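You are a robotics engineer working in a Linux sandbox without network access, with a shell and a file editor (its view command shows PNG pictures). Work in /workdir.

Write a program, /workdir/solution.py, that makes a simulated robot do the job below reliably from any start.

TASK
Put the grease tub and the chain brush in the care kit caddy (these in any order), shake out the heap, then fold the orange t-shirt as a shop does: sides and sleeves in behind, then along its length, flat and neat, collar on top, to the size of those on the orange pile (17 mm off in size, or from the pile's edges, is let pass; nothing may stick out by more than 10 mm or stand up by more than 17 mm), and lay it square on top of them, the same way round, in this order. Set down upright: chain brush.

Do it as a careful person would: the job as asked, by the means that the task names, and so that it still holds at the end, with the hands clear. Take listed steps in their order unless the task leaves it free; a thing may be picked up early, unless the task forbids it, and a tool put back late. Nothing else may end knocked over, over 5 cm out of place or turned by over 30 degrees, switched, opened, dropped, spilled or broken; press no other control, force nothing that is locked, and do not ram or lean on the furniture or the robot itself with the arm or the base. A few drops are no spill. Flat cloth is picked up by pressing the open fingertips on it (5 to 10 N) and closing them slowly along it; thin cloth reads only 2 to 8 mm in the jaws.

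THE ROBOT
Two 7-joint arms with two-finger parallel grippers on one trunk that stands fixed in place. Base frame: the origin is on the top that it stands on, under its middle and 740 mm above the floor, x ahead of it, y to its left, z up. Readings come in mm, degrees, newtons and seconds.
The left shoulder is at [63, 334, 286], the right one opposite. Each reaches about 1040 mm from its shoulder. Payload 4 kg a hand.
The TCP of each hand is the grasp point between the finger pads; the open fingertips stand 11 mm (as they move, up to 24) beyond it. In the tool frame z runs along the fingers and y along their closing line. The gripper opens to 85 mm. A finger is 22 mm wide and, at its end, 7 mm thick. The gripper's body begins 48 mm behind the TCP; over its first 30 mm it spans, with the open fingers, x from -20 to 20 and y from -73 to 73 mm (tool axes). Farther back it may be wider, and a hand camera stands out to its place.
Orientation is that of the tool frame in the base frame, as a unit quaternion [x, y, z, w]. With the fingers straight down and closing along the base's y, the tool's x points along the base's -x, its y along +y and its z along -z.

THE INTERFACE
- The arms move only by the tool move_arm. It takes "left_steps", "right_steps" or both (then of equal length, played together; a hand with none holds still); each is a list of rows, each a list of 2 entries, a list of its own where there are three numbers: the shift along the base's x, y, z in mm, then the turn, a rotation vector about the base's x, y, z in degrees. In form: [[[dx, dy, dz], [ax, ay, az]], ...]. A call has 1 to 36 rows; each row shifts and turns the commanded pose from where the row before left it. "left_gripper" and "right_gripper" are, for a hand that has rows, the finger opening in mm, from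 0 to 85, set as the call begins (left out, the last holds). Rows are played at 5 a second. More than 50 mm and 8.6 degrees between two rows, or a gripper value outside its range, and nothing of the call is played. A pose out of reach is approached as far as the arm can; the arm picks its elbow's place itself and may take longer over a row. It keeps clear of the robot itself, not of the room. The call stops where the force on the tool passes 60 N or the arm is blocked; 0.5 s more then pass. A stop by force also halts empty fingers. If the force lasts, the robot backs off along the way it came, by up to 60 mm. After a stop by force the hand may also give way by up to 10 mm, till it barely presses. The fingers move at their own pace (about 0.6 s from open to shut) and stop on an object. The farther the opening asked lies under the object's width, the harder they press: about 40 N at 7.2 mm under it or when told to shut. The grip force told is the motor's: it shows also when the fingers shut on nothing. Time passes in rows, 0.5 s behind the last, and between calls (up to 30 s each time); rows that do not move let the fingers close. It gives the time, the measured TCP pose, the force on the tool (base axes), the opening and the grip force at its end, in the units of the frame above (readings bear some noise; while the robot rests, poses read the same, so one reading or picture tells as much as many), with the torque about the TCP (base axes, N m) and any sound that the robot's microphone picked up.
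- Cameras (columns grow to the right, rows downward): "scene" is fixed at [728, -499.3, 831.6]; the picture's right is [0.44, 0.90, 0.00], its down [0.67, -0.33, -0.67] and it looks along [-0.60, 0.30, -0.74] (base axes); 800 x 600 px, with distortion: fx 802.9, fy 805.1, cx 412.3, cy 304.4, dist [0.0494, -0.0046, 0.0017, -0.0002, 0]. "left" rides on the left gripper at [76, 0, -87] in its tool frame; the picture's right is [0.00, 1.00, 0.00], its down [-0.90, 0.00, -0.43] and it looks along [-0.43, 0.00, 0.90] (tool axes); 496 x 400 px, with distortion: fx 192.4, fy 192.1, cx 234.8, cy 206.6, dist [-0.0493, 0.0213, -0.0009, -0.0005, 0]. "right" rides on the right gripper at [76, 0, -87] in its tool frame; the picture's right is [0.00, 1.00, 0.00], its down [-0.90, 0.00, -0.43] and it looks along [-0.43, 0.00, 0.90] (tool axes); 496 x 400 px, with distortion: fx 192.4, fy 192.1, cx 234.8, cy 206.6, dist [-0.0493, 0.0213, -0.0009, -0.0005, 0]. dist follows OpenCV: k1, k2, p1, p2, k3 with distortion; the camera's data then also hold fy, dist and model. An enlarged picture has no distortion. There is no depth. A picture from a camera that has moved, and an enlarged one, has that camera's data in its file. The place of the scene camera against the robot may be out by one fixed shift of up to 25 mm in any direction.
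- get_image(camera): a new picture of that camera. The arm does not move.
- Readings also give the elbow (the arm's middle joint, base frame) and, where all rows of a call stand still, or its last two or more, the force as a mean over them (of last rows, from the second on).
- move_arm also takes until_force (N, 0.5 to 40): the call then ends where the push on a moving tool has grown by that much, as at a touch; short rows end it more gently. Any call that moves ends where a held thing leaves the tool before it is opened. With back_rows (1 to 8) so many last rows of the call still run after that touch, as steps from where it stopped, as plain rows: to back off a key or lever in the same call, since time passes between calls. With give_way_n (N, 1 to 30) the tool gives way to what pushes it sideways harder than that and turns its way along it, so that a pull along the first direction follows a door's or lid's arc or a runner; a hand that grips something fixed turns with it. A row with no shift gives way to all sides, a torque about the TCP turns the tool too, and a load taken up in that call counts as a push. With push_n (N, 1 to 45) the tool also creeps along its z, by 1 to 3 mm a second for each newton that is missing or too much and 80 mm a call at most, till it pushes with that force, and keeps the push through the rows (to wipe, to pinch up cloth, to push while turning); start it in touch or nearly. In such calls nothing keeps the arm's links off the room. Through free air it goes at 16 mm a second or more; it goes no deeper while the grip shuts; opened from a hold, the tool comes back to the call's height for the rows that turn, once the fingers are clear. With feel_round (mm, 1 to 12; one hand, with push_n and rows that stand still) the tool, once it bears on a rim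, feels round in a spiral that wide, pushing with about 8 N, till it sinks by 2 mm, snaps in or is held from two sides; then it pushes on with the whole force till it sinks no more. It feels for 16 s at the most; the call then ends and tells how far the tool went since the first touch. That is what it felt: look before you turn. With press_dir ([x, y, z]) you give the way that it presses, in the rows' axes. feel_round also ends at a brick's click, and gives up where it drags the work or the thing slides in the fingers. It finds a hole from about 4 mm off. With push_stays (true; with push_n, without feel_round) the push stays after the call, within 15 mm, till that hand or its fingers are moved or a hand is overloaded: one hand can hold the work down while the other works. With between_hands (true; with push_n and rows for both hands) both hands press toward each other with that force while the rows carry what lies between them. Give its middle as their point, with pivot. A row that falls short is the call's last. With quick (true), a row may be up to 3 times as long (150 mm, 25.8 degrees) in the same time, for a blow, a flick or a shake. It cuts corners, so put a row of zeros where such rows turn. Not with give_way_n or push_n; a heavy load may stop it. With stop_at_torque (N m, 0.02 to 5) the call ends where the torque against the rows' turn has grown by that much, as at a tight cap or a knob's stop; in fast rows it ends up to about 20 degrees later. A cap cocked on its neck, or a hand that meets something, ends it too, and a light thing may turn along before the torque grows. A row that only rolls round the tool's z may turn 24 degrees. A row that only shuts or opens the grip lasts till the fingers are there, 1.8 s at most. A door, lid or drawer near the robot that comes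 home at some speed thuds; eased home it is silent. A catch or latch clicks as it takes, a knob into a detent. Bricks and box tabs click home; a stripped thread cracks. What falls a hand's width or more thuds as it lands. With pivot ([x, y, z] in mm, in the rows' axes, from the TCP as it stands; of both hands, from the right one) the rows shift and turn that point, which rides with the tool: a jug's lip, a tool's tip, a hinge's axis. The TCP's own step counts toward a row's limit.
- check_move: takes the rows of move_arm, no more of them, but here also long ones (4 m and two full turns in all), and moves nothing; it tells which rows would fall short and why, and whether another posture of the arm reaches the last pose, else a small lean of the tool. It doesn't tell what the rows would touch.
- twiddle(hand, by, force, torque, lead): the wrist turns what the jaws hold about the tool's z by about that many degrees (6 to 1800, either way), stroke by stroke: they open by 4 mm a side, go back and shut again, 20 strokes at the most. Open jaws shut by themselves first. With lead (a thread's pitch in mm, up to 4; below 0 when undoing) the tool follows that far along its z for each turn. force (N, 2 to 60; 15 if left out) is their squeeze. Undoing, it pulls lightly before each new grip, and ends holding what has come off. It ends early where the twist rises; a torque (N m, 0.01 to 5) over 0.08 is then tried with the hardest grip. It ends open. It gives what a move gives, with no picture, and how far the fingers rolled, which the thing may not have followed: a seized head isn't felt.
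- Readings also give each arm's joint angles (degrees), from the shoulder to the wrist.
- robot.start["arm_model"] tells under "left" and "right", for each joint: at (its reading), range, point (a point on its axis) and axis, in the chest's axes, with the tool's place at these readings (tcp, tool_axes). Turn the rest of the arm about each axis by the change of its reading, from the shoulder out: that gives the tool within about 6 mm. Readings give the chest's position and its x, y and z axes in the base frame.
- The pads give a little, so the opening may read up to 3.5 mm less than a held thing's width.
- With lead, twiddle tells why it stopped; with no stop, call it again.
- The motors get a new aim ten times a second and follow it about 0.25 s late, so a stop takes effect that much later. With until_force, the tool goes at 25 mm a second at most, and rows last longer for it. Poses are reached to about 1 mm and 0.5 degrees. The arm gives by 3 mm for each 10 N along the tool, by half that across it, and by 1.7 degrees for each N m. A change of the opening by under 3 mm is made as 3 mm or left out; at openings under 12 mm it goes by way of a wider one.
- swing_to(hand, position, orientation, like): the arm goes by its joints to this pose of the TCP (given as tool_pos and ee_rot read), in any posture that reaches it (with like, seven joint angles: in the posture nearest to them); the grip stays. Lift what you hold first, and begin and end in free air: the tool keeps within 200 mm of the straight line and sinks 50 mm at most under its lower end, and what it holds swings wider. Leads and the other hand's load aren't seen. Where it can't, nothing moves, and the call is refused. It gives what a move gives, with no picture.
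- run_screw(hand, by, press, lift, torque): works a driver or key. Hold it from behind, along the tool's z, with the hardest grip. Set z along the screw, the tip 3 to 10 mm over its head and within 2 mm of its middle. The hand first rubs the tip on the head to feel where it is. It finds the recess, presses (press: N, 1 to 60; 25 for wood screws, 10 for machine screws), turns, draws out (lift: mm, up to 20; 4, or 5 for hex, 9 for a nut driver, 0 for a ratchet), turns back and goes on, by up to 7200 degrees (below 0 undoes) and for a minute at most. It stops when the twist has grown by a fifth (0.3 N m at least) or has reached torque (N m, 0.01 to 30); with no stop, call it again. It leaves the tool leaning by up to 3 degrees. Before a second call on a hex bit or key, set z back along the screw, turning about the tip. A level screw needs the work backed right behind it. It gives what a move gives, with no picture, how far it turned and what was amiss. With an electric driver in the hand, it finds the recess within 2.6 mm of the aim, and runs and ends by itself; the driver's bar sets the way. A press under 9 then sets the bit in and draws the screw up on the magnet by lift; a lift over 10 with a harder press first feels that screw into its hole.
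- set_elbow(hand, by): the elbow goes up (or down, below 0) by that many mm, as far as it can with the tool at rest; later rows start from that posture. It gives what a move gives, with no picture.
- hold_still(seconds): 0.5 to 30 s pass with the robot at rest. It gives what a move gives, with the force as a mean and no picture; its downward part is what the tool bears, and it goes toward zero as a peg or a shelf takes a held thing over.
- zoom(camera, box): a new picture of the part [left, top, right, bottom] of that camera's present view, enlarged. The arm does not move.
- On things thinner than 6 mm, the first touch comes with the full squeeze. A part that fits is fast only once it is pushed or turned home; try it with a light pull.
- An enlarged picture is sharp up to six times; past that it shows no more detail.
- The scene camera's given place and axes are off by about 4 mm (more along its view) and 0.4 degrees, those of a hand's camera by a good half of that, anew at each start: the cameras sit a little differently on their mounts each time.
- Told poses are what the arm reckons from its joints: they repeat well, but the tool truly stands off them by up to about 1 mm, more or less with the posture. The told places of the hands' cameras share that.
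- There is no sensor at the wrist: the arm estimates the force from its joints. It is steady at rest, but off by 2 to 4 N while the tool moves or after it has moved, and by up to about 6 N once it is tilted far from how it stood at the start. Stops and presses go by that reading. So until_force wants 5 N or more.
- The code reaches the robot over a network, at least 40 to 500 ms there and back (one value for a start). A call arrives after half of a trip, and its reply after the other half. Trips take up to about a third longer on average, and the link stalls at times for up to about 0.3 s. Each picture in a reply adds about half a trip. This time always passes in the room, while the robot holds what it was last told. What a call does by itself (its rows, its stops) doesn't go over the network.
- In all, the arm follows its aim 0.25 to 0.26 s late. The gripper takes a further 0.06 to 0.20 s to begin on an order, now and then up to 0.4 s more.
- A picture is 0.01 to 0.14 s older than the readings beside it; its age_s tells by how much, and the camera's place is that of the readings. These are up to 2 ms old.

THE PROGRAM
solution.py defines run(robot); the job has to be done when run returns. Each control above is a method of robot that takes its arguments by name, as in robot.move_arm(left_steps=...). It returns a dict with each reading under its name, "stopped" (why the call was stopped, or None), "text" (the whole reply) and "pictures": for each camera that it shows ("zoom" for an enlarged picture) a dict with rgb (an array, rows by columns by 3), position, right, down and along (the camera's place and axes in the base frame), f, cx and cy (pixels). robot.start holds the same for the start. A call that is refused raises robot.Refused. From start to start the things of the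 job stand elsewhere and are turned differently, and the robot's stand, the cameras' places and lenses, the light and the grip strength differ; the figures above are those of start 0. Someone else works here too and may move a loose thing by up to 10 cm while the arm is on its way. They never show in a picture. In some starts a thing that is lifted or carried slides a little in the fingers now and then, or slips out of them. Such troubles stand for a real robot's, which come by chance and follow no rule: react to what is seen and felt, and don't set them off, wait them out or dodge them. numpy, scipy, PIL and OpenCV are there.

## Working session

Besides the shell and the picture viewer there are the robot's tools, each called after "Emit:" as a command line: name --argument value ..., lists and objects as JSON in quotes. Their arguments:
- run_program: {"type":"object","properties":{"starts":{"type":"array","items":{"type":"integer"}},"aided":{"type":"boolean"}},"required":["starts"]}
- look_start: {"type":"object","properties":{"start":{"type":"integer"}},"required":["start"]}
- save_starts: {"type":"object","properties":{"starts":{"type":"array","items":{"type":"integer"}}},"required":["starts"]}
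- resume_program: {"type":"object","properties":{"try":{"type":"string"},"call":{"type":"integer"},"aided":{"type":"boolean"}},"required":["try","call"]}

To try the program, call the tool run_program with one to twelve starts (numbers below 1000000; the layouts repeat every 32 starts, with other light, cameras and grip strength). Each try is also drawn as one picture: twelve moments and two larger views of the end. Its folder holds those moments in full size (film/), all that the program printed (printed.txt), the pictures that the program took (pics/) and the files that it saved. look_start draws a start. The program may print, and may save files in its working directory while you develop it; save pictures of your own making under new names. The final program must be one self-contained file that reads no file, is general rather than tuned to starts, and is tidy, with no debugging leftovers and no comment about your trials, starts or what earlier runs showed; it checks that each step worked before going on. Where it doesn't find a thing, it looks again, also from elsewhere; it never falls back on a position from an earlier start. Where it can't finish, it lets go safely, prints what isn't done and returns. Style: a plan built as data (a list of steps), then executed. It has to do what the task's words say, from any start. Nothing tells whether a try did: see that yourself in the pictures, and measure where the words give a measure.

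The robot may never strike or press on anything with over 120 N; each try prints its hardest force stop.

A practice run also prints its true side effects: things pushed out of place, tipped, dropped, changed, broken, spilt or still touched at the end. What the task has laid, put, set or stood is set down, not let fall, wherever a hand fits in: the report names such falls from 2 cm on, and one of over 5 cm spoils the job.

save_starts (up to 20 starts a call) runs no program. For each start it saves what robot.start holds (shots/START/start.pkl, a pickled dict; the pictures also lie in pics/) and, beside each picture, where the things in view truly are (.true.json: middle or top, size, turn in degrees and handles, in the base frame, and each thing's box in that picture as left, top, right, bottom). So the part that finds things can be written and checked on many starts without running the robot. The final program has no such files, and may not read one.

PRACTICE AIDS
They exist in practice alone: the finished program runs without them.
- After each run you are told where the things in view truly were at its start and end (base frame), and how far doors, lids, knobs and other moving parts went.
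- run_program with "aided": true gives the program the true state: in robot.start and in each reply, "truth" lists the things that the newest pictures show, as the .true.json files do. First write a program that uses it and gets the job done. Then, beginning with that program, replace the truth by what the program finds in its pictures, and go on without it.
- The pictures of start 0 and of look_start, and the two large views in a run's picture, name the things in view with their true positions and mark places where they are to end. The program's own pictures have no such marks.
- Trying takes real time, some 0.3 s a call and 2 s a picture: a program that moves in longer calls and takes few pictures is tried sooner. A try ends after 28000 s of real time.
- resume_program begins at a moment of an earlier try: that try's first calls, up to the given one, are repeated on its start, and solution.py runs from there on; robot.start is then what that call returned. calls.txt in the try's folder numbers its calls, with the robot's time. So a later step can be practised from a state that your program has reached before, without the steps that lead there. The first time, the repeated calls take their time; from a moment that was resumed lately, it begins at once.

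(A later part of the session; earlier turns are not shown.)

```bash
cd /workdir && cat src/a_geometry.py src/b_arms.py
```

```text
import contextlib

import cv2
import numpy as np
from scipy import ndimage
from scipy.optimize import least_squares
from scipy.spatial.transform import Rotation

# ---------------------------------------------------------------------------------------------
# Geometry. Work is done in the bench frame: u along the wall, v toward the wall, z up (mm).
# A hand's pose is [u, v, z, yaw, lean u, lean v]: the place of its shut fingertips, the direction
# of its camera's side, and the tilt (degrees) toward which its fingers point.
# ---------------------------------------------------------------------------------------------
BENCH = Rotation.from_euler("z", -45, degrees=True).as_matrix()
WALL, ELBOW_WIDTH = 450.0, 78.0
HANDS = ("left", "right")
FOOT = {"left": (BENCH.T @ [60, 330, 0])[:2], "right": (BENCH.T @ [60, -330, 0])[:2]}
SHOULDER_Z, UPPER_ARM, FOREARM, WRIST_TO_TIP, TCP_TO_TIP = 286.0, 421.0, 314.0, 334.0, 24.0
POST = np.array([[0, 0, 0, 0, 0, 35, 48], [-78, -78, 118, 44, 44, 102, 30], [-6, -6, 120, -150, -150, 940, 20]], float)
BEHIND_POST = np.array([[-6 + k / 2, -6 - k, 120, -150 + k / 2, -150 - k, 940, 20] for k in (50, 100, 150, 200, 250)])


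class Trouble(Exception):
    """A step did not go as planned."""


class Slip(Trouble):
    """A hand has lost what it held."""


class OutOfReach(Trouble):
    """An arm has fallen short of a pose."""


def other(hand):
    return "right" if hand == "left" else "left"


def norm(a):
    return np.linalg.norm(a, axis=-1)


def unit(a):
    a = np.asarray(a, float)
    return a / np.maximum(norm(a), 1e-9)[..., None]


def heading(d):
    return np.degrees(np.arctan2(d[1], d[0]))


def toward(angle):
    return np.array([np.cos(np.radians(angle)), np.sin(np.radians(angle))])


def left_of(d):
    return np.array([-d[1], d[0]])


def wrap(angle):
    return (angle + 180) % 360 - 180


def moved(q, by=(0, 0), up=0.0):
    shifted = np.array(q, float)
    shifted[:3] += [by[0], by[1], up]
    return shifted


def tool_axes(q):
    """The tool's axes (as columns) in the bench frame, for one pose or many."""
    q = np.asarray(q, float)
    zero = np.zeros_like(q[..., 0])
    tilt = Rotation.from_rotvec(np.stack([q[..., 5], -q[..., 4], zero], -1), degrees=True)
    turn = Rotation.from_rotvec(np.stack([zero, zero, q[..., 3]], -1), degrees=True)
    return (tilt * turn).as_matrix() * [1, -1, -1]


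def grazing(q, opening):
    """The pose at the height at which the lower fingertip just meets the bench."""
    x, y, z = np.abs(tool_axes(q[:6])[2])
    return moved(q, up=11 * x + (opening / 2 + 7) * y - 13 * (opening / 85) ** 2 * z - q[2])


def pose_from_reading(position, quaternion):
    axes = BENCH.T @ Rotation.from_quat(quaternion).as_matrix()
    lean = unit(axes[:2, 2]) * np.degrees(np.arccos(np.clip(-axes[2, 2], -1, 1)))
    upright = Rotation.from_rotvec([-lean[1], lean[0], 0], degrees=True).as_matrix() @ axes
    return np.array([*(BENCH.T @ position + TCP_TO_TIP * axes[:, 2]), heading(upright[:, 0]), *lean])


def in_range(hand, xy, yaw):
    """The same direction, counted so that the wrist's end stop is not crossed."""
    outward = heading(np.asarray(xy[:2]) - FOOT[hand])
    return outward + wrap(yaw - outward)


def upright_rod(xy, height, radius):
    """An obstacle, given like all others by two ends and a radius."""
    return [xy[0], xy[1], 0, xy[0], xy[1], max(height - 0.6 * radius, 1), radius]


class Chain:
    """An arm's joints: tells how the elbow will swing while the tool follows a path."""

    def __init__(self, hand, model):
        chest = np.array([0, 0, SHOULDER_Z])
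        self.hand = hand
        self.zero = np.array(model["at"])
        self.points = (np.array(model["point"]) + chest) @ BENCH
        self.axes = unit(model["axis"]) @ BENCH
        self.tool = BENCH.T @ np.array(model["tool_axes"]).T
        self.tip = (np.array(model["tcp"]) + chest) @ BENCH + TCP_TO_TIP * self.tool[:, 2]

    def place(self, joints):
        turns = Rotation.from_rotvec(self.axes * (joints - self.zero)[:, None], degrees=True).as_matrix()
        turned, shift, points, axes = np.eye(3), np.zeros(3), [], []
        for point, axis, turn in zip(self.points, self.axes, turns):
            points.append(turned @ point + shift)
            axes.append(turned @ axis)
            shift = shift + turned @ (point - turn @ point)
            turned = turned @ turn
        return turned @ self.tip + shift, turned @ self.tool, np.array(points), np.array(axes)

    def swivel(self, joints):
        """The elbow's angle from upright, about the line from the shoulder to the wrist."""
        points = self.place(joints)[2]
        line, elbow = unit(points[5] - points[1]), points[3] - points[1]
        upward = unit([0, 0, 1] - line * line[2])
        return heading([elbow @ upward, elbow @ np.cross(upward, line)])

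    def jacobian(self, joints):
        tip, _, points, axes = self.place(joints)
        return np.vstack([np.cross(axes, tip - points).T / 1000, axes.T])

    def nearer(self, joints, q, free=1.0):
        """Joint angles that bring the tool nearer to a pose, with the least change."""
        tip, tool = self.place(joints)[:2]
        jacobian = self.jacobian(joints) * free
        error = [*(q[:3] - tip) / 1000, *Rotation.from_matrix(tool_axes(q) @ tool.T).as_rotvec()]
        change = np.degrees(jacobian.T @ np.linalg.solve(jacobian @ jacobian.T + 1e-5 * np.eye(6), error))
        return joints + change / max(np.abs(change).max() / 25, 1)

    def follow(self, joints, start, poses):
        """The joint angles at each pose of a path."""
        result = []
        for before, after in zip([start, *poses], poses):
            for q in np.linspace(before, after, 4)[1:]:
                joints = self.nearer(joints, q)
            result.append(joints)
        return np.array(result)

    def posture(self, q, swivel=0.0):
        """The joint angles for a pose, with the elbow so many degrees to the side of the arm's line."""
        wrist = q[:3] - WRIST_TO_TIP * tool_axes(q)[:, 2] - [*FOOT[self.hand], SHOULDER_Z]
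        span, outward, sense = norm(wrist), heading(wrist), -1 if self.hand == "left" else 1
        bend = np.degrees(np.arccos(np.clip((span ** 2 - UPPER_ARM ** 2 - FOREARM ** 2) / (2 * UPPER_ARM * FOREARM), -1, 1)))
        lift = np.degrees(np.arccos(wrist[2] / span)) - heading([UPPER_ARM, 0] + FOREARM * toward(bend))
        turn = sense * (outward - 45)
        reached = np.clip(turn, -165, 165)
        joints = np.array([reached, lift, reached - turn, bend, 0, 180 - lift - bend, sense * (q[3] - outward)])
        for _ in range(8):
            joints = self.nearer(joints, q, np.arange(7) != 2)
        for _ in range(40):
            lack = swivel - self.swivel(joints)
            if abs(lack) < 0.6:
                break
            idle = np.linalg.svd(self.jacobian(joints))[2][-1]
            rate = self.swivel(joints + idle) - self.swivel(joints)
            joints = self.nearer(joints + np.clip(lack / rate, -8, 8) * idle, q)
        return self.nearer(joints, q)


def hand_balls(opening):
    """Balls [x, y, z, radius] that cover a hand, in tool axes from its fingertips."""
    half = opening / 2
    balls = [[x, side * y, z, radius] for side in (1, -1) for x, y, z, radius in
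             ((6, half + 3, -6, 6), (-6, half + 3, -6, 6), (0, half + 3, -24, 12), (0, half + 10, -46, 17))]
    balls += [[0, side * (0.3 * half + 40), -86, 21] for side in (1, -1)]
    balls += [[0, 0, -99, 40], [0, 0, -144, 45], [0, 0, -199, 45], [0, 0, -264, 45], [0, 0, -334, 58],
              [76, 0, -121, 20], [65, 28, -194, 24], [65, -28, -194, 24], [-52, 0, -134, 24]]
    return np.array(balls, float)


def arm_balls(hand, q, opening, swivel):
    """Balls [poses, balls, 4] that cover hand and arm, and the room that the joints have left."""
    q = np.atleast_2d(q)
    axes, own = tool_axes(q), hand_balls(opening)
    centres = q[:, None, :3] + np.einsum("nij,bj->nbi", axes, own[:, :3])
    shoulder = np.array([*FOOT[hand], SHOULDER_Z])
    wrist = q[:, :3] - WRIST_TO_TIP * axes[:, :, 2]
    span, line = norm(wrist - shoulder), unit(wrist - shoulder)
    along = np.clip((UPPER_ARM ** 2 - FOREARM ** 2 + span ** 2) / (2 * span), 0, UPPER_ARM)
    upward = unit([0, 0, 1] - line * line[:, 2:])
    swivel = np.radians(np.reshape(swivel, (-1, 1)))
    outward = np.cos(swivel) * upward + np.sin(swivel) * np.cross(upward, line)
    elbow = shoulder + line * along[:, None] + outward * np.sqrt(UPPER_ARM ** 2 - along ** 2)[:, None]
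    share = np.array([0.25, 0.5, 0.75, 1.0])[None, :, None]
    forearm = wrist[:, None] + share * (elbow - wrist)[:, None]
    upper = shoulder + (share - 0.25) * (elbow - shoulder)[:, None]
    centres = np.concatenate([centres, forearm, upper], 1)
    radii = np.broadcast_to(np.concatenate([own[:, 3], [45, 45, 48, 64, 66, 50, 50, 52]])[:, None], (*centres.shape[:2], 1))
    forward = np.einsum("ni,nij->jn", unit(wrist - elbow), axes)
    bend = np.degrees(np.arccos(np.clip(forward[2], -1, 1)))
    offset = wrist[:, :2] - FOOT[hand]
    twist = q[:, 3] - heading(offset.T)
    twist = np.abs(twist + wrap(heading(forward) - twist))
    slack = np.min([span - 238, 732 - span, norm(offset) - 130, 3 * (117 - bend), 3 * (175 - twist)], 0)
    return np.concatenate([centres, radii], 2), slack


def gap_to_rods(balls, rods):
    gap = np.full(len(balls), np.inf)
    for rod in rods:
        offset, along = balls[..., :3] - rod[:3], rod[3:6] - rod[:3]
        nearest = np.clip(offset @ along / (along @ along), 0, 1)[..., None] * along
        gap = np.minimum(gap, (norm(offset - nearest) - balls[..., 3]).min(1) - rod[6])
    return gap


def gap_between(balls, others):
    a, b = balls[..., :3], others[..., :3]
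    squares = np.sum(a * a, -1)[..., None] + np.sum(b * b, -1)[..., None, :] - 2 * a @ np.swapaxes(b, -1, -2)
    return (np.sqrt(np.maximum(squares, 0)) - balls[..., 3:] - others[..., None, :, 3]).min((-1, -2))


def clearances(hand, q, opening, swivel, things, other_arm):
    """How far each pose keeps the arm from its limits and from all that it could touch."""
    balls, slack = arm_balls(hand, q, opening, swivel)
    gripper = balls[:, :len(hand_balls(opening))]
    column = np.array([upright_rod(FOOT[hand], 290, 50)])
    return {"joints": slack,
            "wall": WALL - np.maximum((balls[..., 1] + balls[..., 3]).max(1), balls[:, -5, 1] + ELBOW_WIDTH),
            "bench": (gripper[:, 8:, 2] - gripper[:, 8:, 3]).min(1),
            "post": gap_to_rods(balls, [*POST, *BEHIND_POST]),
            "itself": np.minimum(gap_to_rods(gripper, column), gap_between(gripper, balls[:, -4:])),
            "things": gap_to_rods(gripper, things),
            "other arm": gap_between(balls, other_arm) - 8}


def block_rods(centre, angle, size, height):
    """Rods that fill a flat block whose length points along the angle."""
    along, radius = toward(angle), height / 2
    ends = [centre + side * (size[1] / 2 - 0.6 * radius) * along for side in (1, -1)]
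    offsets = np.linspace(-1, 1, 5) * (size[0] / 2 - 0.6 * radius)
    return [[*(ends[0] + k * left_of(along)), radius, *(ends[1] + k * left_of(along)), radius, radius + 3] for k in offsets]


# ---------------------------------------------------------------------------------------------
# Motion. A stop is [u, v, z, yaw]; the lean that keeps the arm clear is worked out here.
# ---------------------------------------------------------------------------------------------
LEANS = np.array([[0.0, 0.0]] + [tilt * toward(a) for tilt in (4, 8, 13, 18, 24, 30, 37, 45, 54)
                                 for a in np.arange(0, 360, 15 if tilt > 10 else 30)])
MARGINS = {"joints": 24, "wall": 11, "bench": 14, "post": 15, "itself": 24, "things": 12, "other arm": 20}
RIGHT_SWIVELS = (-16.0, -32.0, -48.0, -64.0)
STEP, TURN, SWIVEL_PLAY, LEFT_PLAY = 46.0, 8.4, 8.0, 13.0


def with_leans(stop):
    return np.column_stack([np.tile(stop[:4], (len(LEANS), 1)), LEANS])


class Arms:
    """Moves both hands and keeps the newest readings."""

    def __init__(self, robot):
        self.robot = robot
        self.reading = dict(robot.start)
        self.chain = {hand: Chain(hand, robot.start["arm_model"][hand]) for hand in HANDS}
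        self.things = np.zeros((0, 7))
        self.camera_error = {"left": np.zeros(2), "right": np.zeros(2)}
        self.aim = {}
        for hand in HANDS:
            q = self.measured(hand)
            expected = heading(q[:2] - FOOT[hand]) + self.joints(hand)[6] * (-1 if hand == "left" else 1)
            q[3] = expected + wrap(q[3] - expected)
            self.aim[hand] = q

    def measured(self, hand):
        q = pose_from_reading(self.reading[hand + "_tool_pos"], self.reading[hand + "_ee_rot"])
        if hand in self.aim:
            q[3] = self.aim[hand][3] + wrap(q[3] - self.aim[hand][3])
        return q

    def joints(self, hand):
        return np.array(self.reading[hand + "_joint angles"], float)

    def swivel(self, hand):
        return self.chain[hand].swivel(self.joints(hand))

    def gap(self, hand):
        return self.reading[hand + "_finger_gap"]

    def force(self, hand):
        return BENCH.T @ self.reading[hand + "_force"]

    def plan(self, stops, opening=None, cant=None, spacing=2 * STEP, steered=False):
        """Poses through the stops, with the least lean that keeps both arms clear. cant is the lean along the
        closing line that the last pose should have. In a steered plan, each pose ends with its elbow's swivel."""
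        count = max(len(places) for places in stops.values())
        paths = {hand: [self.aim[hand][:4]] for hand in HANDS}
        for i in range(count):
            goals = {hand: stops[hand][min(i, len(stops[hand]) - 1)] if hand in stops else paths[hand][0] for hand in HANDS}
            moves = [np.array(goals[hand], float) - paths[hand][-1] for hand in HANDS]
            parts = int(np.ceil(max(max(norm(d[:3]) / spacing, abs(d[3]) / (3.8 * TURN), 1) for d in moves)))
            for hand in HANDS:
                paths[hand] += list(np.linspace(paths[hand][-1], goals[hand], parts + 1)[1:])
        count = len(paths["left"]) - 1
        poses = {hand: np.column_stack([paths[hand][1:], np.tile(self.aim[hand][4:] * (hand not in stops), (count, 1))])
                 for hand in HANDS}
        swivel = {hand: np.full(count, self.swivel(hand)) for hand in HANDS}
        width = {hand: max(self.gap(hand), (opening or 0) * (hand in stops)) for hand in HANDS}
        for _ in range(2):
            for hand in sorted(stops, reverse=steered):
                neighbour = arm_balls(other(hand), poses[other(hand)], width[other(hand)], swivel[other(hand)])[0]
                free = steered and hand == "right"
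                choices = np.tile(RIGHT_SWIVELS, (count, 1)) if free else swivel[hand][:, None]
                poses[hand], swivel[hand] = self.lean_along(hand, poses[hand], width[hand], choices, neighbour, cant)
                if not free:
                    swivel[hand] = np.clip(self.drift(hand, poses[hand]), *(np.array([-1, 1]) * (LEFT_PLAY if steered else 180)))
        return {hand: np.column_stack([poses[hand], swivel[hand]]) if steered else poses[hand] for hand in stops}

    def drift(self, hand, poses):
        """The swivel that the elbow will take by itself at each pose of a path."""
        chain = self.chain[hand]
        return np.array([chain.swivel(angles) for angles in chain.follow(self.joints(hand), self.aim[hand], poses)])

    def strain(self, hand, poses, opening, swivel, neighbour):
        """What speaks against each of some poses: its lean, and all that it comes too near to."""
        room = clearances(hand, poses, opening, swivel, self.things, neighbour)
        lack = np.array([np.maximum(1 - room[name] / margin, 0) for name, margin in MARGINS.items()])
        return 0.5 * norm(poses[:, 4:]) + np.sum(15 * lack + 70 * lack ** 2, 0)

    def other_arm(self, hand):
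        hand = other(hand)
        return arm_balls(hand, self.aim[hand], self.gap(hand), self.swivel(hand))[0][0]

    def lean_along(self, hand, poses, opening, swivels, neighbour, cant):
        """The cheapest sequence of leans along a path, and of the swivels that are open to each pose."""
        def effort(lean, swivel):
            return 0.4 * lean + 0.02 * lean ** 2 + 0.15 * np.abs(swivel)

        option, leans = np.divmod(np.arange(swivels.shape[1] * len(LEANS)), len(LEANS))
        leans, angles = LEANS[leans], swivels[0, option]
        change = effort(norm(leans[:, None] - leans), angles[:, None] - angles).astype(np.float32)
        total, choices = effort(norm(leans - self.aim[hand][4:]), angles - self.swivel(hand)), []
        plays = (-SWIVEL_PLAY, SWIVEL_PLAY) if swivels.shape[1] > 1 else (0,)
        for i, q in enumerate(poses):
            states = np.column_stack([np.tile(q[:4], (len(leans), 1)), leans])
            cost = np.mean([self.strain(hand, states, opening, swivels[i, option] + play, neighbour[i]) for play in plays], 0)
            if cant is not None and i == len(poses) - 1:
                cost += 3 * np.abs(leans @ left_of(toward(q[3])) - cant) + 0.5 * norm(leans)
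            if i:
                ways = total.astype(np.float32) + change
                choices.append(np.argmin(ways, 1))
                total = np.min(ways, 1)
            total = total + cost
        picked = [np.argmin(total)]
        for choice in reversed(choices):
            picked.append(choice[picked[-1]])
        picked = picked[::-1]
        return np.column_stack([poses[:, :4], leans[picked]]), swivels[np.arange(len(poses)), option[picked]]

    def sound_part(self, paths):
        """How many poses of the paths can be followed before an elbow has strayed too far."""
        count = len(next(iter(paths.values())))
        for hand, poses in paths.items():
            swivel = self.drift(hand, poses)
            room = [clearances(hand, poses, 0, angle, self.things, self.other_arm(hand)) for angle in (swivel, 0)]
            strays = np.abs(swivel) > 35
            for name in ("wall", "post"):
                strays |= room[0][name] < np.minimum(room[1][name] - 7, 14)
            count = min([count, *np.nonzero(strays)[0]])
        return count

    def travel(self, stops, step=STEP, grip=None):
        """Takes one hand or both through their stops, and sets the elbows right where they stray."""
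        stops = {hand: np.atleast_2d(np.array(places, float)) for hand, places in stops.items()}
        paths = self.plan(stops, grip, spacing=2 * step)
        count = self.sound_part(paths)
        while count < len(next(iter(paths.values()))):
            if count:
                self.go({hand: path[:count] for hand, path in paths.items()}, step=step, grip=grip)
            for hand in paths:
                self.untwist(hand, 3)
            paths = self.plan({hand: path[count:, :4] for hand, path in paths.items()}, grip, spacing=2.1 * step)
            count = max(self.sound_part(paths), 1)
        self.go(paths, step=step, grip=grip)

    def steer(self, stops, step=STEP, spacing=45, cant=None, graze=False):
        """Takes the hands through their stops, with the right elbow set so that its arm bends round what is in the way.
        With graze, the stops give the height of the lower fingertip."""
        paths = self.plan(stops, cant=cant, spacing=spacing, steered=True)
        if graze:
            paths = {hand: np.array([moved(grazing(q, self.gap(hand)), up=q[2]) for q in path]) for hand, path in paths.items()}
        while len(next(iter(paths.values()))):
            count = 36
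            for hand, path in paths.items():
                wanted, play = (path[:, 6], SWIVEL_PLAY + 3) if hand == "right" else (np.zeros(len(path)), LEFT_PLAY)
                if np.any(np.abs(self.drift(hand, path[:2, :6]) - wanted[:2]) > play):
                    self.set_elbow(hand, wanted[:2].mean())
                strays = np.abs(self.drift(hand, path[:, :6]) - wanted) > play
                count = max(min([count, *np.nonzero(strays)[0]]), 1)
            self.go({hand: path[:count, :6] for hand, path in paths.items()}, step=step)
            paths = {hand: path[count:] for hand, path in paths.items()}

    def set_elbow(self, hand, swivel):
        """Raises or lowers an elbow to a swivel, with the tool at rest."""
        chain = self.chain[hand]
        now, then = (chain.place(joints)[2][3, 2] for joints in (self.joints(hand), chain.posture(self.aim[hand], swivel)))
        joints = self.joints(hand) #DEV
        reply = self.robot.set_elbow(hand=hand, by=float(then - now + 5 * np.sign(then - now)))
        self.reading.update(reply)
        DEV["calls"] = DEV.get("calls", 0) + 1; log("#%d elbow" % DEV["calls"], hand, "by %.0f" % (then - now), "sw %.0f -> %.0f want %.0f" % (chain.swivel(joints), chain.swivel(self.joints(hand)), swivel), self.joints(hand).round(), self.reading["time_s"], np.round(self.measured(hand) - self.aim[hand], 1), reply["stopped"] or "", [l for l in reply["text"].split("\n") if not l.startswith(("left_", "right_", "time_s", "chest", "left joints", "right joints"))]) #DEV
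        if reply["stopped"]:
            raise Trouble(reply["stopped"])

    def cut(self, paths, step):
        """Cuts the hands' paths into poses that lie one row apart."""
        poses = {hand: [self.aim[hand].copy()] for hand in paths}
        for hand in paths:
            if self.aim[hand][2] > 30 and not 0.5 < self.gap(hand) < 15:
                poses[hand][0][:3] += np.clip(self.measured(hand)[:3] - self.aim[hand][:3], -1.5, 1.5)
        for i in range(max(len(path) for path in paths.values())):
            goals = {hand: path[min(i, len(path) - 1)] for hand, path in paths.items()}
            length = step[i] if np.ndim(step) else step
            moves = [goals[hand] - poses[hand][-1] for hand in paths]
            count = max(max(norm(d[:3]) / length, 1.02 * norm(d[3:]) / TURN, 1) for d in moves)
            for hand in paths:
                poses[hand] += list(np.linspace(poses[hand][-1], goals[hand], int(np.ceil(count - 0.01)) + 1)[1:])
        return {hand: np.array(chain) for hand, chain in poses.items()}

    def go(self, paths, step=STEP, grip=None, **options):
        """Takes the hands through their poses together. Tells whether a touch ended the move."""
        chains = self.cut({hand: np.atleast_2d(path) for hand, path in paths.items()}, step)
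        count = len(next(iter(chains.values()))) - 1
        for first in range(0, count, 36):
            call = dict(options)
            for hand, chain in chains.items():
                part = chain[first:first + 37]
                axes = tool_axes(part)
                shifts = np.diff(part[:, :3] - TCP_TO_TIP * axes[:, :, 2], axis=0) @ BENCH.T
                turns = Rotation.from_matrix(BENCH @ axes[1:] @ np.swapaxes(BENCH @ axes[:-1], 1, 2))
                call[hand + "_steps"] = np.stack([shifts, turns.as_rotvec(degrees=True)], 1).tolist()
                if grip is not None:
                    call[hand + "_gripper"] = float(grip)
                self.aim[hand] = part[-1].copy()
            before = {h: self.joints(h) for h in HANDS} #DEV
            reply = self.robot.move_arm(**call)
            self.reading.update(reply)
            trace_move(self, chains, first, reply, before, options) #DEV
            short = "out of reach" in reply["text"] and any(
                norm(self.measured(hand)[:3] - self.aim[hand][:3]) > 8 for hand in chains)
            if reply["stopped"] or short or "push_n" in options:
                for hand in chains:
                    self.aim[hand] = self.measured(hand)
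                    self.aim[hand][2] -= 0.3 * max(self.force(hand)[2], 0)
            if reply["stopped"] and "as much as was asked" in reply["stopped"]:
                return True
            if reply["stopped"] and "left the tool" in reply["stopped"] and all(self.gap(hand) > 20 for hand in chains):
                rest = {hand: chain[np.argmin(norm(chain[:, :3] - self.aim[hand][:3])) + 1:] for hand, chain in chains.items()}
                return self.go({hand: [*part, chains[hand][-1]] for hand, part in rest.items()}, **options)
            if reply["stopped"] and "left the tool" in reply["stopped"]:
                raise Slip("the load has slipped from the fingers")
            if reply["stopped"]:
                raise Trouble(reply["stopped"])
            if short:
                raise OutOfReach("a pose was out of reach")
        return False

    def grip(self, hands, opening, rows=2, **options):
        self.go({hand: [self.aim[hand]] * rows for hand in hands}, grip=opening, **options)

    def swing(self, hand, q, swivel=0.0):
        """Moves an arm by its joints to a pose in free air, and sets its elbow."""
        axes = BENCH @ tool_axes(q)
        joints = self.joints(hand) #DEV
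        reply = self.robot.swing_to(hand=hand, position=(BENCH @ q[:3] - TCP_TO_TIP * axes[:, 2]).tolist(),
                                    orientation=Rotation.from_matrix(axes).as_quat().tolist(),
                                    like=np.clip(self.chain[hand].posture(q, swivel), -175, 175).tolist())
        self.reading.update(reply)
        self.aim[hand] = np.array(q, float)
        DEV["calls"] = DEV.get("calls", 0) + 1; log("#%d swing" % DEV["calls"], hand, joints.round(), self.joints(hand).round(), self.reading["time_s"], np.round(self.measured(hand) - q, 1), reply["stopped"] or "", "gap", self.gap(hand)) #DEV
        self.aim[hand] = self.measured(hand)
        if reply["stopped"]:
            raise Trouble(reply["stopped"])

    def untwist(self, hand, limit=15, swivel=0.0):
        """Brings an elbow that has strayed back to its swivel, if the arm can do so where it is."""
        if abs(self.swivel(hand) - swivel) > limit or abs(self.joints(hand)[2]) > 2 * limit:
            with contextlib.suppress(self.robot.Refused):
                self.swing(hand, self.aim[hand], swivel)

    def spare_wall(self, poses):
        """Swings the left elbow away from the wall if a path would bring it near."""
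        chain = self.chain["left"]
        elbows = [chain.place(joints)[2][3] for joints in chain.follow(self.joints("left"), self.aim["left"], poses)]
        excess = np.max(elbows, 0)[1] + ELBOW_WIDTH + 12 - WALL
        if excess > 0:
            self.untwist("left", 0, self.swivel("left") - 4 - excess / 4)

    def look(self, camera, box=None):
        if box is None:
            reply = self.robot.get_image(camera=camera)
        else:
            reply = self.robot.zoom(camera=camera, box=[int(round(side)) for side in box])
        trace_picture(self, camera, box, reply) #DEV
        view = View(reply["pictures"][camera if box is None else "zoom"])
        if camera in HANDS:
            view.eye[:2] -= Frame((0, 0), self.aim[camera][3]).place(*self.camera_error[camera])
        return view
```

```bash
cd /workdir && cat src/c_vision.py src/d_handling.py src/e_shirt.py src/g_spread.py
```

```text
# ---------------------------------------------------------------------------------------------
# Pictures
# ---------------------------------------------------------------------------------------------
class View:
    """A picture with its camera, in the bench frame."""

    def __init__(self, picture):
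        self.rgb = np.ascontiguousarray(picture["rgb"])
        self.eye = BENCH.T @ picture["position"]
        self.axes = np.array([picture["right"], picture["down"], picture["along"]]) @ BENCH
        self.matrix = np.array([[picture["f"], 0, picture["cx"]],
                                [0, picture.get("fy", picture["f"]), picture["cy"]], [0, 0, 1.0]])
        self.dist = np.zeros(5) if picture.get("dist") is None else np.array(picture["dist"], float)

    def project(self, points):
        local = (np.asarray(points, float) - self.eye) @ self.axes.T
        depth = np.maximum(local[..., 2], 1e-3)
        x, y = np.clip(local[..., 0] / depth, -3, 3), np.clip(local[..., 1] / depth, -3, 3)
        k1, k2, p1, p2, k3 = self.dist
        r2 = x * x + y * y
        gain = 1 + np.minimum(r2, 3) * (k1 + np.minimum(r2, 3) * (k2 + np.minimum(r2, 3) * k3))
        x, y = (x * gain + 2 * p1 * x * y + p2 * (r2 + 2 * x * x),
                y * gain + p1 * (r2 + 2 * y * y) + 2 * p2 * x * y)
        return np.stack([x, y], -1) * np.diag(self.matrix)[:2] + self.matrix[:2, 2]

    def rays(self, pixels):
        flat = cv2.undistortPoints(np.asarray(pixels, float).reshape(-1, 1, 2), self.matrix, self.dist)[:, 0]
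        return np.column_stack([flat, np.ones(len(flat))]) @ self.axes

    def on_level(self, pixels, z):
        rays = self.rays(pixels)
        return (self.eye + rays * ((z - self.eye[2]) / np.minimum(rays[:, 2:], -1e-3)))[:, :2]

    def box_round(self, points, border=6):
        pixels = self.project(points)
        size = self.rgb.shape[1::-1]
        return [*np.clip(pixels.min(0) - border, 0, size), *np.clip(pixels.max(0) + border, 0, size)]

    def plan(self, low, high, z, scale=1.0):
        return Plan(self, low, high, z, scale)


class Plan:
    """A picture laid onto the level z, seen from above: columns along u, rows along v."""

    def __init__(self, view, low, high, z, scale):
        self.low, self.scale, self.eye, self.z = np.array(low, float), scale, view.eye, z
        u, v = np.meshgrid(np.arange(low[0], high[0], scale), np.arange(low[1], high[1], scale))
        pixels = view.project(np.stack([u, v, np.full_like(u, z)], -1)).astype(np.float32)
        self.grid = np.stack([u, v], -1)
        self.rgb = cv2.remap(view.rgb, pixels[..., 0], pixels[..., 1], cv2.INTER_LINEAR)
        self.seen = np.all((pixels > 1) & (pixels < np.array(view.rgb.shape[1::-1]) - 2), -1)

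    def place(self, pixels):
        return self.low + np.asarray(pixels, float) * self.scale

    def sample(self, image, points, order=1):
        index = (np.asarray(points) - self.low) / self.scale
        return ndimage.map_coordinates(image, [index[..., 1], index[..., 0]], order=order, mode="nearest")


def disc(radius):
    size = 2 * int(round(radius)) + 1
    return cv2.getStructuringElement(cv2.MORPH_ELLIPSE, (size, size))


def opened(mask, radius):
    return cv2.morphologyEx(mask.astype(np.uint8), cv2.MORPH_OPEN, disc(radius)) > 0


def closed(mask, radius):
    return cv2.morphologyEx(mask.astype(np.uint8), cv2.MORPH_CLOSE, disc(radius)) > 0


def closed_grey(image, radius):
    return cv2.morphologyEx(image, cv2.MORPH_CLOSE, disc(radius))


def grown(mask, radius):
    return cv2.dilate(mask.astype(np.uint8), disc(radius)) > 0


def blobs(mask, least):
    """The connected parts of a mask with at least so many pixels, the largest first."""
    count, labels, stats, _ = cv2.connectedComponentsWithStats(mask.astype(np.uint8))
    order = 1 + np.argsort(-stats[1:, cv2.CC_STAT_AREA])
    return [labels == k for k in order if stats[k, cv2.CC_STAT_AREA] >= least]


def warm_hue(rgb):
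    """Hue from red (0) to yellow (1), saturation and redness of each pixel."""
    r, g, b = cv2.split(cv2.GaussianBlur(rgb, (0, 0), 0.8).astype(np.float32))
    return (g - b) / np.maximum(r - b, 1), (r - b) / np.maximum(r, 1), r


def orange(rgb):
    hue, saturation, red = warm_hue(rgb)
    return (hue < 0.46) & (hue > 0.05) & (saturation > 0.5) & (red > 38)


def cloth_mask(plan):
    """The largest orange patch of a plan, its print included."""
    parts = blobs(opened(orange(plan.rgb) & plan.seen, 1), 400 / plan.scale ** 2)
    if not parts:
        raise Trouble("the shirt is not in view")
    return ndimage.binary_fill_holes(closed(parts[0], 3 / plan.scale))


def cloth_tip(plan, mask, direction, sharp=0.0):
    """The corner that reaches farthest in a direction, and the way it points.
    sharp favours pointed corners over round folds."""
    mask = opened(mask, 1.5 / plan.scale)
    points = plan.grid[mask]
    score = points @ unit(direction)
    if sharp:
        score += sharp * plan.scale * ndimage.distance_transform_edt(~opened(mask, 22 / plan.scale))[mask]
    tip = points[score > score.max() - 2].mean(0)
    for _ in range(2):
        near = points[norm(points - tip) < 28]
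        outward = unit(tip - near.mean(0))
        reach = near @ outward
        tip = near[reach > reach.max() - 1].mean(0)
    return tip, outward


def relief(views, points, levels, window=7):
    """The height at each of a grid of places: the level at which the views agree best."""
    def grain(view, z):
        pixels = view.project(np.dstack([points, np.full(points.shape[:2], z)])).astype(np.float32)
        grey = np.log(cv2.remap(view.rgb, pixels[..., 0], pixels[..., 1], cv2.INTER_LINEAR).sum(2) + 30.0)
        detail = ndimage.gaussian_filter(grey, 0.8) - ndimage.gaussian_filter(grey, 3.5)
        return detail / np.sqrt(ndimage.gaussian_filter(detail ** 2, window / 2) + 1e-6)

    scores = []
    for z in levels:
        first, *others = [grain(view, z) for view in views]
        scores.append(ndimage.gaussian_filter(first * sum(others), window))
    scores = ndimage.gaussian_filter1d(scores, 1, axis=0)
    return ndimage.median_filter(np.asarray(levels)[np.argmax(scores, 0)], 7)


# ---------------------------------------------------------------------------------------------
# Looking at cloth and taking hold of it
# ---------------------------------------------------------------------------------------------
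CAMERA_OUT, CAMERA_UP = 76.0, 111.0


def nearest_yaw(hand, xy, direction, near, turns=(0, 180)):
    """The yaw along a line that lies nearest to another one and within the wrist's range."""
    outward = heading(np.asarray(xy[:2]) - FOOT[hand])
    return min((in_range(hand, xy, direction + turn) for turn in turns),
               key=lambda yaw: abs(yaw - near) + 1000 * (abs(yaw - outward) > 155))


def viewpoint(centre, height, yaw):
    """The stop at which a hand's camera stands over a place."""
    return [*(np.asarray(centre, float) + (0.08 * height - CAMERA_OUT) * toward(yaw)), height - CAMERA_UP, yaw]


def close_view(arms, camera, low, high, z):
    """An enlarged picture of a part of the bench."""
    corners = [[u, v, z] for u in (low[0], high[0]) for v in (low[1], high[1])]
    return arms.look(camera, arms.look(camera).box_round(corners))


def close_look(arms, camera, low, high, z=2.0):
    return close_view(arms, camera, low, high, z).plan(low, high, z)


def reach_down(arms, spots, opening):
    """Sets open fingertips on the cloth. A spot is [u, v, yaw]."""
    paths = arms.plan({hand: [[u, v, 55, yaw], [u, v, 0, yaw]] for hand, (u, v, yaw) in spots.items()},
                      opening, cant=0)
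    for hand, path in paths.items():
        last = moved(path[-1], up=11 * abs(np.sin(np.radians(path[-1][4:] @ toward(path[-1][3])))) - 0.5)
        paths[hand] = [*path[:-2], moved(last, up=50), moved(last, up=12), last]
    if "left" in paths:
        arms.spare_wall(paths["left"])
    arms.go(paths, grip=opening, step=[STEP] * (len(paths[hand]) - 1) + [7])


def take_edges(arms, spots, inward, opening=32, least=0.6, from_outside=False):
    """Pinches the cloth's edge and lifts it a little; a hand that has missed it tries again, farther in.
    With from_outside, the inner fingers stay where they are while the hands shut."""
    missing = list(spots)
    for depth in (0, 6, 13):
        reach_down(arms, {hand: (*(spots[hand][:2] + depth * inward[hand]), spots[hand][2]) for hand in missing}, opening)
        if from_outside:
            for gap in (*np.arange(opening - 10, 10, -9.5), 0):
                arms.go({hand: moved(arms.aim[hand], 5 * inward[hand]) for hand in missing}, grip=gap)
        else:
            arms.grip(missing, 0)
        with contextlib.suppress(Slip):
            arms.go({hand: [moved(arms.aim[hand], up=10)] for hand in missing}, step=5)
        missing = [hand for hand in spots if not holds_cloth(arms, hand) or arms.gap(hand) < least and not depth]
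        if not missing:
            return
        log("pinch missed", missing) #DEV
        arms.grip(missing, opening)
    raise Trouble("the cloth's edge could not be pinched")


def holds_cloth(arms, hand):
    return 0.6 < arms.gap(hand) < 20


def check_hold(arms, hands):
    if not all(holds_cloth(arms, hand) for hand in hands):
        raise Slip("the cloth has slipped from the fingers")


def stroke_out(arms, direction, length, level):
    """Lets go, and strokes down the edge that stood between the fingers."""
    arms.grip(HANDS, 24)
    ends = {hand: moved(grazing(arms.aim[hand], 24), length * direction, level[hand]) for hand in HANDS}
    arms.go({hand: [moved(end, -0.8 * length * direction), end] for hand, end in ends.items()}, step=12)


def shake(arms, across, times=2):
    """Both hands flick the hanging cloth to and fro."""
    swings = [(-50, 0), (50, -50)] * times + [(0, 0), (0, 0)]
    arms.go({hand: [moved(arms.aim[hand], out * across, up) for out, up in swings] for hand in HANDS}, step=149, quick=True)


def pair(centre, angle, width, z, yaws):
    """Stops for both hands, side by side: angle is the direction from the left one to the right one."""
    return {hand: [*(np.asarray(centre) + side * width / 2 * toward(angle)), z, yaw]
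            for hand, side, yaw in zip(HANDS, (-1, 1), yaws)}


def in_turn(*pairs):
    return {hand: [stops[hand] for stops in pairs] for hand in HANDS}


# ---------------------------------------------------------------------------------------------
# The shirt's own frame: x across it, y from the hem to the collar, the origin at the collar's top
# ---------------------------------------------------------------------------------------------
HALF_BODY, BODY_LENGTH, NECK_HALF = 157.0, 440.0, 55.0


class Frame:
    """A place and a direction on the bench."""

    def __init__(self, origin, angle):
        self.origin, self.angle = np.array(origin, float), angle
        self.along = toward(angle)
        self.across = left_of(self.along)

    def place(self, x, y):
        return self.origin + np.multiply.outer(x, self.across) + np.multiply.outer(y, self.along)

    def own(self, points):
        return (np.asarray(points) - self.origin) @ np.column_stack([self.across, self.along])


def depth_map(plan, mask):
    """How far each place lies inside a patch (mm), below zero outside it."""
    inside, outside = ndimage.distance_transform_edt(mask), ndimage.distance_transform_edt(~mask)
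    return ndimage.gaussian_filter(np.where(mask, inside - 0.5, 0.5 - outside), 1) * plan.scale


def fit_outline(plan, mask, outline, guess):
    """The frame in which the points of an outline lie best on the patch's edge, and how far off each is."""
    depth = depth_map(plan, mask)

    def misfit(p):
        return plan.sample(depth, Frame(p[:2], p[2]).place(*outline.T))

    p = [*guess.origin, guess.angle]
    for scale in (15, 4):
        p = least_squares(misfit, p, loss="cauchy", f_scale=scale, x_scale=[1, 1, 0.3], diff_step=1e-3).x
    return Frame(p[:2], p[2]), misfit(p)


def fit_spread(plan, mask, guess):
    """The frame of the spread shirt, near a guess. Tucks may draw its outline in, but nothing lies beyond it."""
    depth, expected = depth_map(plan, mask), np.array([*guess.origin, guess.angle])

    def misfit(p):
        beyond = plan.sample(depth, Frame(p[:2], p[2]).place(*SPREAD.T))
        scale = np.where(beyond > 0, 20, 4)
        return [*(np.sign(beyond) * scale * np.sqrt(np.log1p((beyond / scale) ** 2))), *((p - expected) * [0.3, 0.3, 1.8])]

    fits = [least_squares(misfit, expected + [*(k * guess.across), k / 8], x_scale=[1, 1, 0.3], diff_step=1e-3) for k in (-25, 0, 25)]
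    p = min(fits, key=lambda fit: fit.cost).x
    shirt = Frame(p[:2], p[2])
    return shirt, plan.sample(depth, shirt.place(*SPREAD.T))


def both_sides(*lines):
    half = np.vstack([np.linspace(a, b, int(norm(np.subtract(b, a)) / 10) + 2) for a, b in lines])
    return np.vstack([half, half * [-1, 1]])


SPREAD = both_sides([(HALF_BODY, -395), (HALF_BODY, -215)], [(NECK_HALF + 15, -13), (130, -38)], [(0, -6), (30, -4)])
FOLDED = both_sides([(89, -190), (89, -35)], [(0, -217), (65, -216)], [(66, -13), (82, -22)], [(0, -13), (25, -11)])


# ---------------------------------------------------------------------------------------------
# From the heap to the flat shirt
# ---------------------------------------------------------------------------------------------
CLOTH_AREA = ((-90.0, -130.0), (520.0, WALL))
LAY_ANGLE, HEM_SPAN = -17.0, 292.0


def make_room(job):
    """Takes the left hand out of the right one's way."""
    job.arms.travel({"left": [[200, 300, 356, -90], [-50, 180, 306, -60]]}, grip=40)
    job.arms.untwist("left")


def free_length(job):
    """How far along the wall the bench is clear of the care kit."""
    return min([centre[0] for centre, height in job.bottles if height > 50] + [job.caddy.origin[0] - CADDY_SIZE[0] / 2 - 20])


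def find_heap(job):
    """A close look at the heap, from above."""
    arms = job.arms
    arms.things = kit_rods(job)
    arms.travel({"right": [330, 100, 376, 90]}, grip=40)
    arms.untwist("right")
    plan = arms.look("right").plan(*CLOTH_AREA, 20, 2)
    centre = plan.grid[cloth_mask(plan)].mean(0)
    arms.travel({"right": viewpoint(centre + [-20, 30], 360, 100)})
    plan = close_look(arms, "right", centre - 180, centre + 180)
    return plan, cloth_mask(plan)


def open_heap(job):
    """Lifts the heap by a sleeve and by a fold, and draws it out so that the other sleeve lies free."""
    arms = job.arms
    plan, mask = find_heap(job)
    centre = plan.grid[mask].mean(0)
    tip, tip_out = cloth_tip(plan, mask, toward(113), 3)
    fold, fold_out = cloth_tip(plan, mask, toward(heading(tip - centre) + 80))
    dev_draw("heap", plan, mask, [tip, fold]) #DEV
    tip, fold = tip - 11 * tip_out, fold - 15 * fold_out
    left_yaw = nearest_yaw("left", fold, heading(fold_out), 0)
    right_yaw = nearest_yaw("right", tip, heading(tip_out), 90)
    arms.travel({"right": [centre[0] + 130, 250, 250, 100], "left": [*fold, 150, left_yaw]})
    take_edges(arms, {"left": (*fold, left_yaw)}, {"left": -fold_out}, 40)
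    aside = fold + 10 * fold_out
    arms.travel({"left": [*aside, 12, left_yaw], "right": [*tip, 100, right_yaw]})
    take_edges(arms, {"right": (*tip, right_yaw)}, {"right": -tip_out}, 34, 2.0)
    arms.travel({"left": [[*aside, 76, left_yaw], [max(centre[0] - 150, 20), 250, 236, 0], [60, 260, 476, 0], [60, 120, 476, 0]],
                 "right": [[*(tip + [10, -10]), 86, right_yaw], [centre[0] + 110, 290, 236, 45], [390, 260, 476, 0], [390, 120, 476, 0]]})
    arms.travel({"left": [[60, 150, 416, 0], [60, 380, 176, 0], [70, 385, 21, 0]],
                 "right": [[390, 150, 416, 0], [390, 380, 176, 0], [380, 380, 116, 0]]}, step=40)
    check_hold(arms, HANDS)
    arms.grip(["left"], 40)


def shake_by_sleeves(job):
    """Takes the other sleeve as well, shakes the shirt and lays it down with its hem to the wall."""
    arms = job.arms
    arms.travel({"left": [moved(arms.aim["left"][:4], (-5, -10), 105), viewpoint((140, 150), 330, -60)]})
    plan = close_look(arms, "left", (0, 20), (330, 330))
    mask = cloth_mask(plan)
    tip, out = cloth_tip(plan, mask, (-0.2, -1), 1)
    dev_draw("apex", plan, mask, [tip, tip - 15 * out]) #DEV
    spot = tip - 14 * out
    yaw = nearest_yaw("left", spot, heading(out), 60)
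    arms.travel({"left": [*spot, 150, yaw]})
    take_edges(arms, {"left": (*spot, yaw)}, {"left": -out}, 40, 2.0)
    arms.travel({"left": [[*spot, 146, yaw], [-30, 290, 406, 0]], "right": [[400, 350, 226, 0], [440, 290, 406, 0]]})
    shake(arms, toward(90))
    way = [(355, 376), (350, 345), (290, 300), (180, 186)]
    arms.travel({"left": [[-30, v, z, 0] for v, z in way] + [[-10, 195, 15, 0]],
                 "right": [[440, v, z, 0] for v, z in way] + [[min(free_length(job), 410), 205, 15, 0]]}, step=40)
    check_hold(arms, HANDS)
    arms.grip(HANDS, 40)


def shake_by_hem(job):
    """Takes the hem's corners and shakes the shirt out."""
    arms = job.arms
    arms.travel({"left": [moved(arms.aim["left"][:4], up=120), viewpoint((200, 320), 380, -90)],
                 "right": [moved(arms.aim["right"][:4], up=140), [440, 150, 200, 100]]})
    plan = close_look(arms, "left", (-30, 200), (450, WALL))
    mask = cloth_mask(plan)
    corners = {hand: cloth_tip(plan, mask, (0.6 * side, 1), 1)[0] for hand, side in zip(HANDS, (-1, 1))}
    dev_draw("hem", plan, mask, list(corners.values())) #DEV
    log("hem span", norm(corners["right"] - corners["left"])) #DEV
    along = unit(corners["right"] - corners["left"])
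    spots = {hand: (*(corners[hand] + side * 12 * along - left_of(along)), heading(along) + turn)
             for hand, side, turn in (("left", 1, 0), ("right", -1, 180))}
    arms.travel({hand: [u, v, 130, yaw] for hand, (u, v, yaw) in spots.items()})
    arms.untwist("right")
    take_edges(arms, spots, {hand: -left_of(along) for hand in HANDS})
    middle, yaws = min(190, free_length(job) - 215), (0, 180)
    arms.travel(in_turn(pair((middle, 340), 0, HEM_SPAN - 7, 150, yaws), pair((middle, 300), 0, HEM_SPAN, 480, yaws)))
    shake(arms, toward(90))
    check_hold(arms, HANDS)


def lay_face_down(job):
    """Lays the hanging shirt along the bench, collar first."""
    arms = job.arms
    line = Frame((np.interp(free_length(job), [353, 403, 503], [-42, -15, 60]), 243), LAY_ANGLE)

    def hands(centre, z, turn=LAY_ANGLE - 90):
        return pair(centre, turn, HEM_SPAN, z, (turn, turn + 180))

    arms.travel(in_turn(hands((200, 230), 480, -20), hands((200, 230), 480, -40), hands((200, 220), 480, -60),
                        hands((215, 210), 480, -80), hands((250, 190), 480, -95), hands(line.place(0, 350), 470)))
    arms.travel(in_turn(hands(line.place(0, 410), 450), hands(line.place(0, 410), 425)), step=15)
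    arms.travel(in_turn(*[hands(line.place(x, y), z) for x, y, z in ((0, 300, 360), (15, 140, 225), (10, 30, 80), (0, -12, 6))]), step=45)
    check_hold(arms, HANDS)
    stroke_out(arms, -line.along, 18, {hand: 7 for hand in HANDS})
    arms.go({hand: moved(arms.aim[hand], up=30) for hand in HANDS}, step=10)
    job.shirt = Frame(line.place(13, 405), LAY_ANGLE + 1.5)
    locate_shirt(job)


def locate_shirt(job):
    plan, mask = survey(job)
    job.shirt, misfit = fit_spread(plan, mask, job.shirt)
    log("frame", job.shirt.origin.round(), round(job.shirt.angle, 1), "misfit", np.percentile(np.abs(misfit), [50, 80, 95]).round(1)) #DEV


def survey(job, y=-220, height=520, z=6.0):
    """Takes both hands away from the shirt and looks at it from above."""
    arms = job.arms
    arms.travel({"left": [moved(arms.aim["left"][:4], up=100), viewpoint(job.shirt.place(0, y) - [0, 25], height, -90)],
                 "right": [moved(arms.aim["right"][:4], up=130), [450, -40, 260, 20]]})
    for hand in HANDS:
        arms.untwist(hand, 25)
    plan = close_look(arms, "left", np.add(CLOTH_AREA[0], [-60, 0]), CLOTH_AREA[1], z)
    job.sight = plan, cloth_mask(plan)
    return job.sight
```

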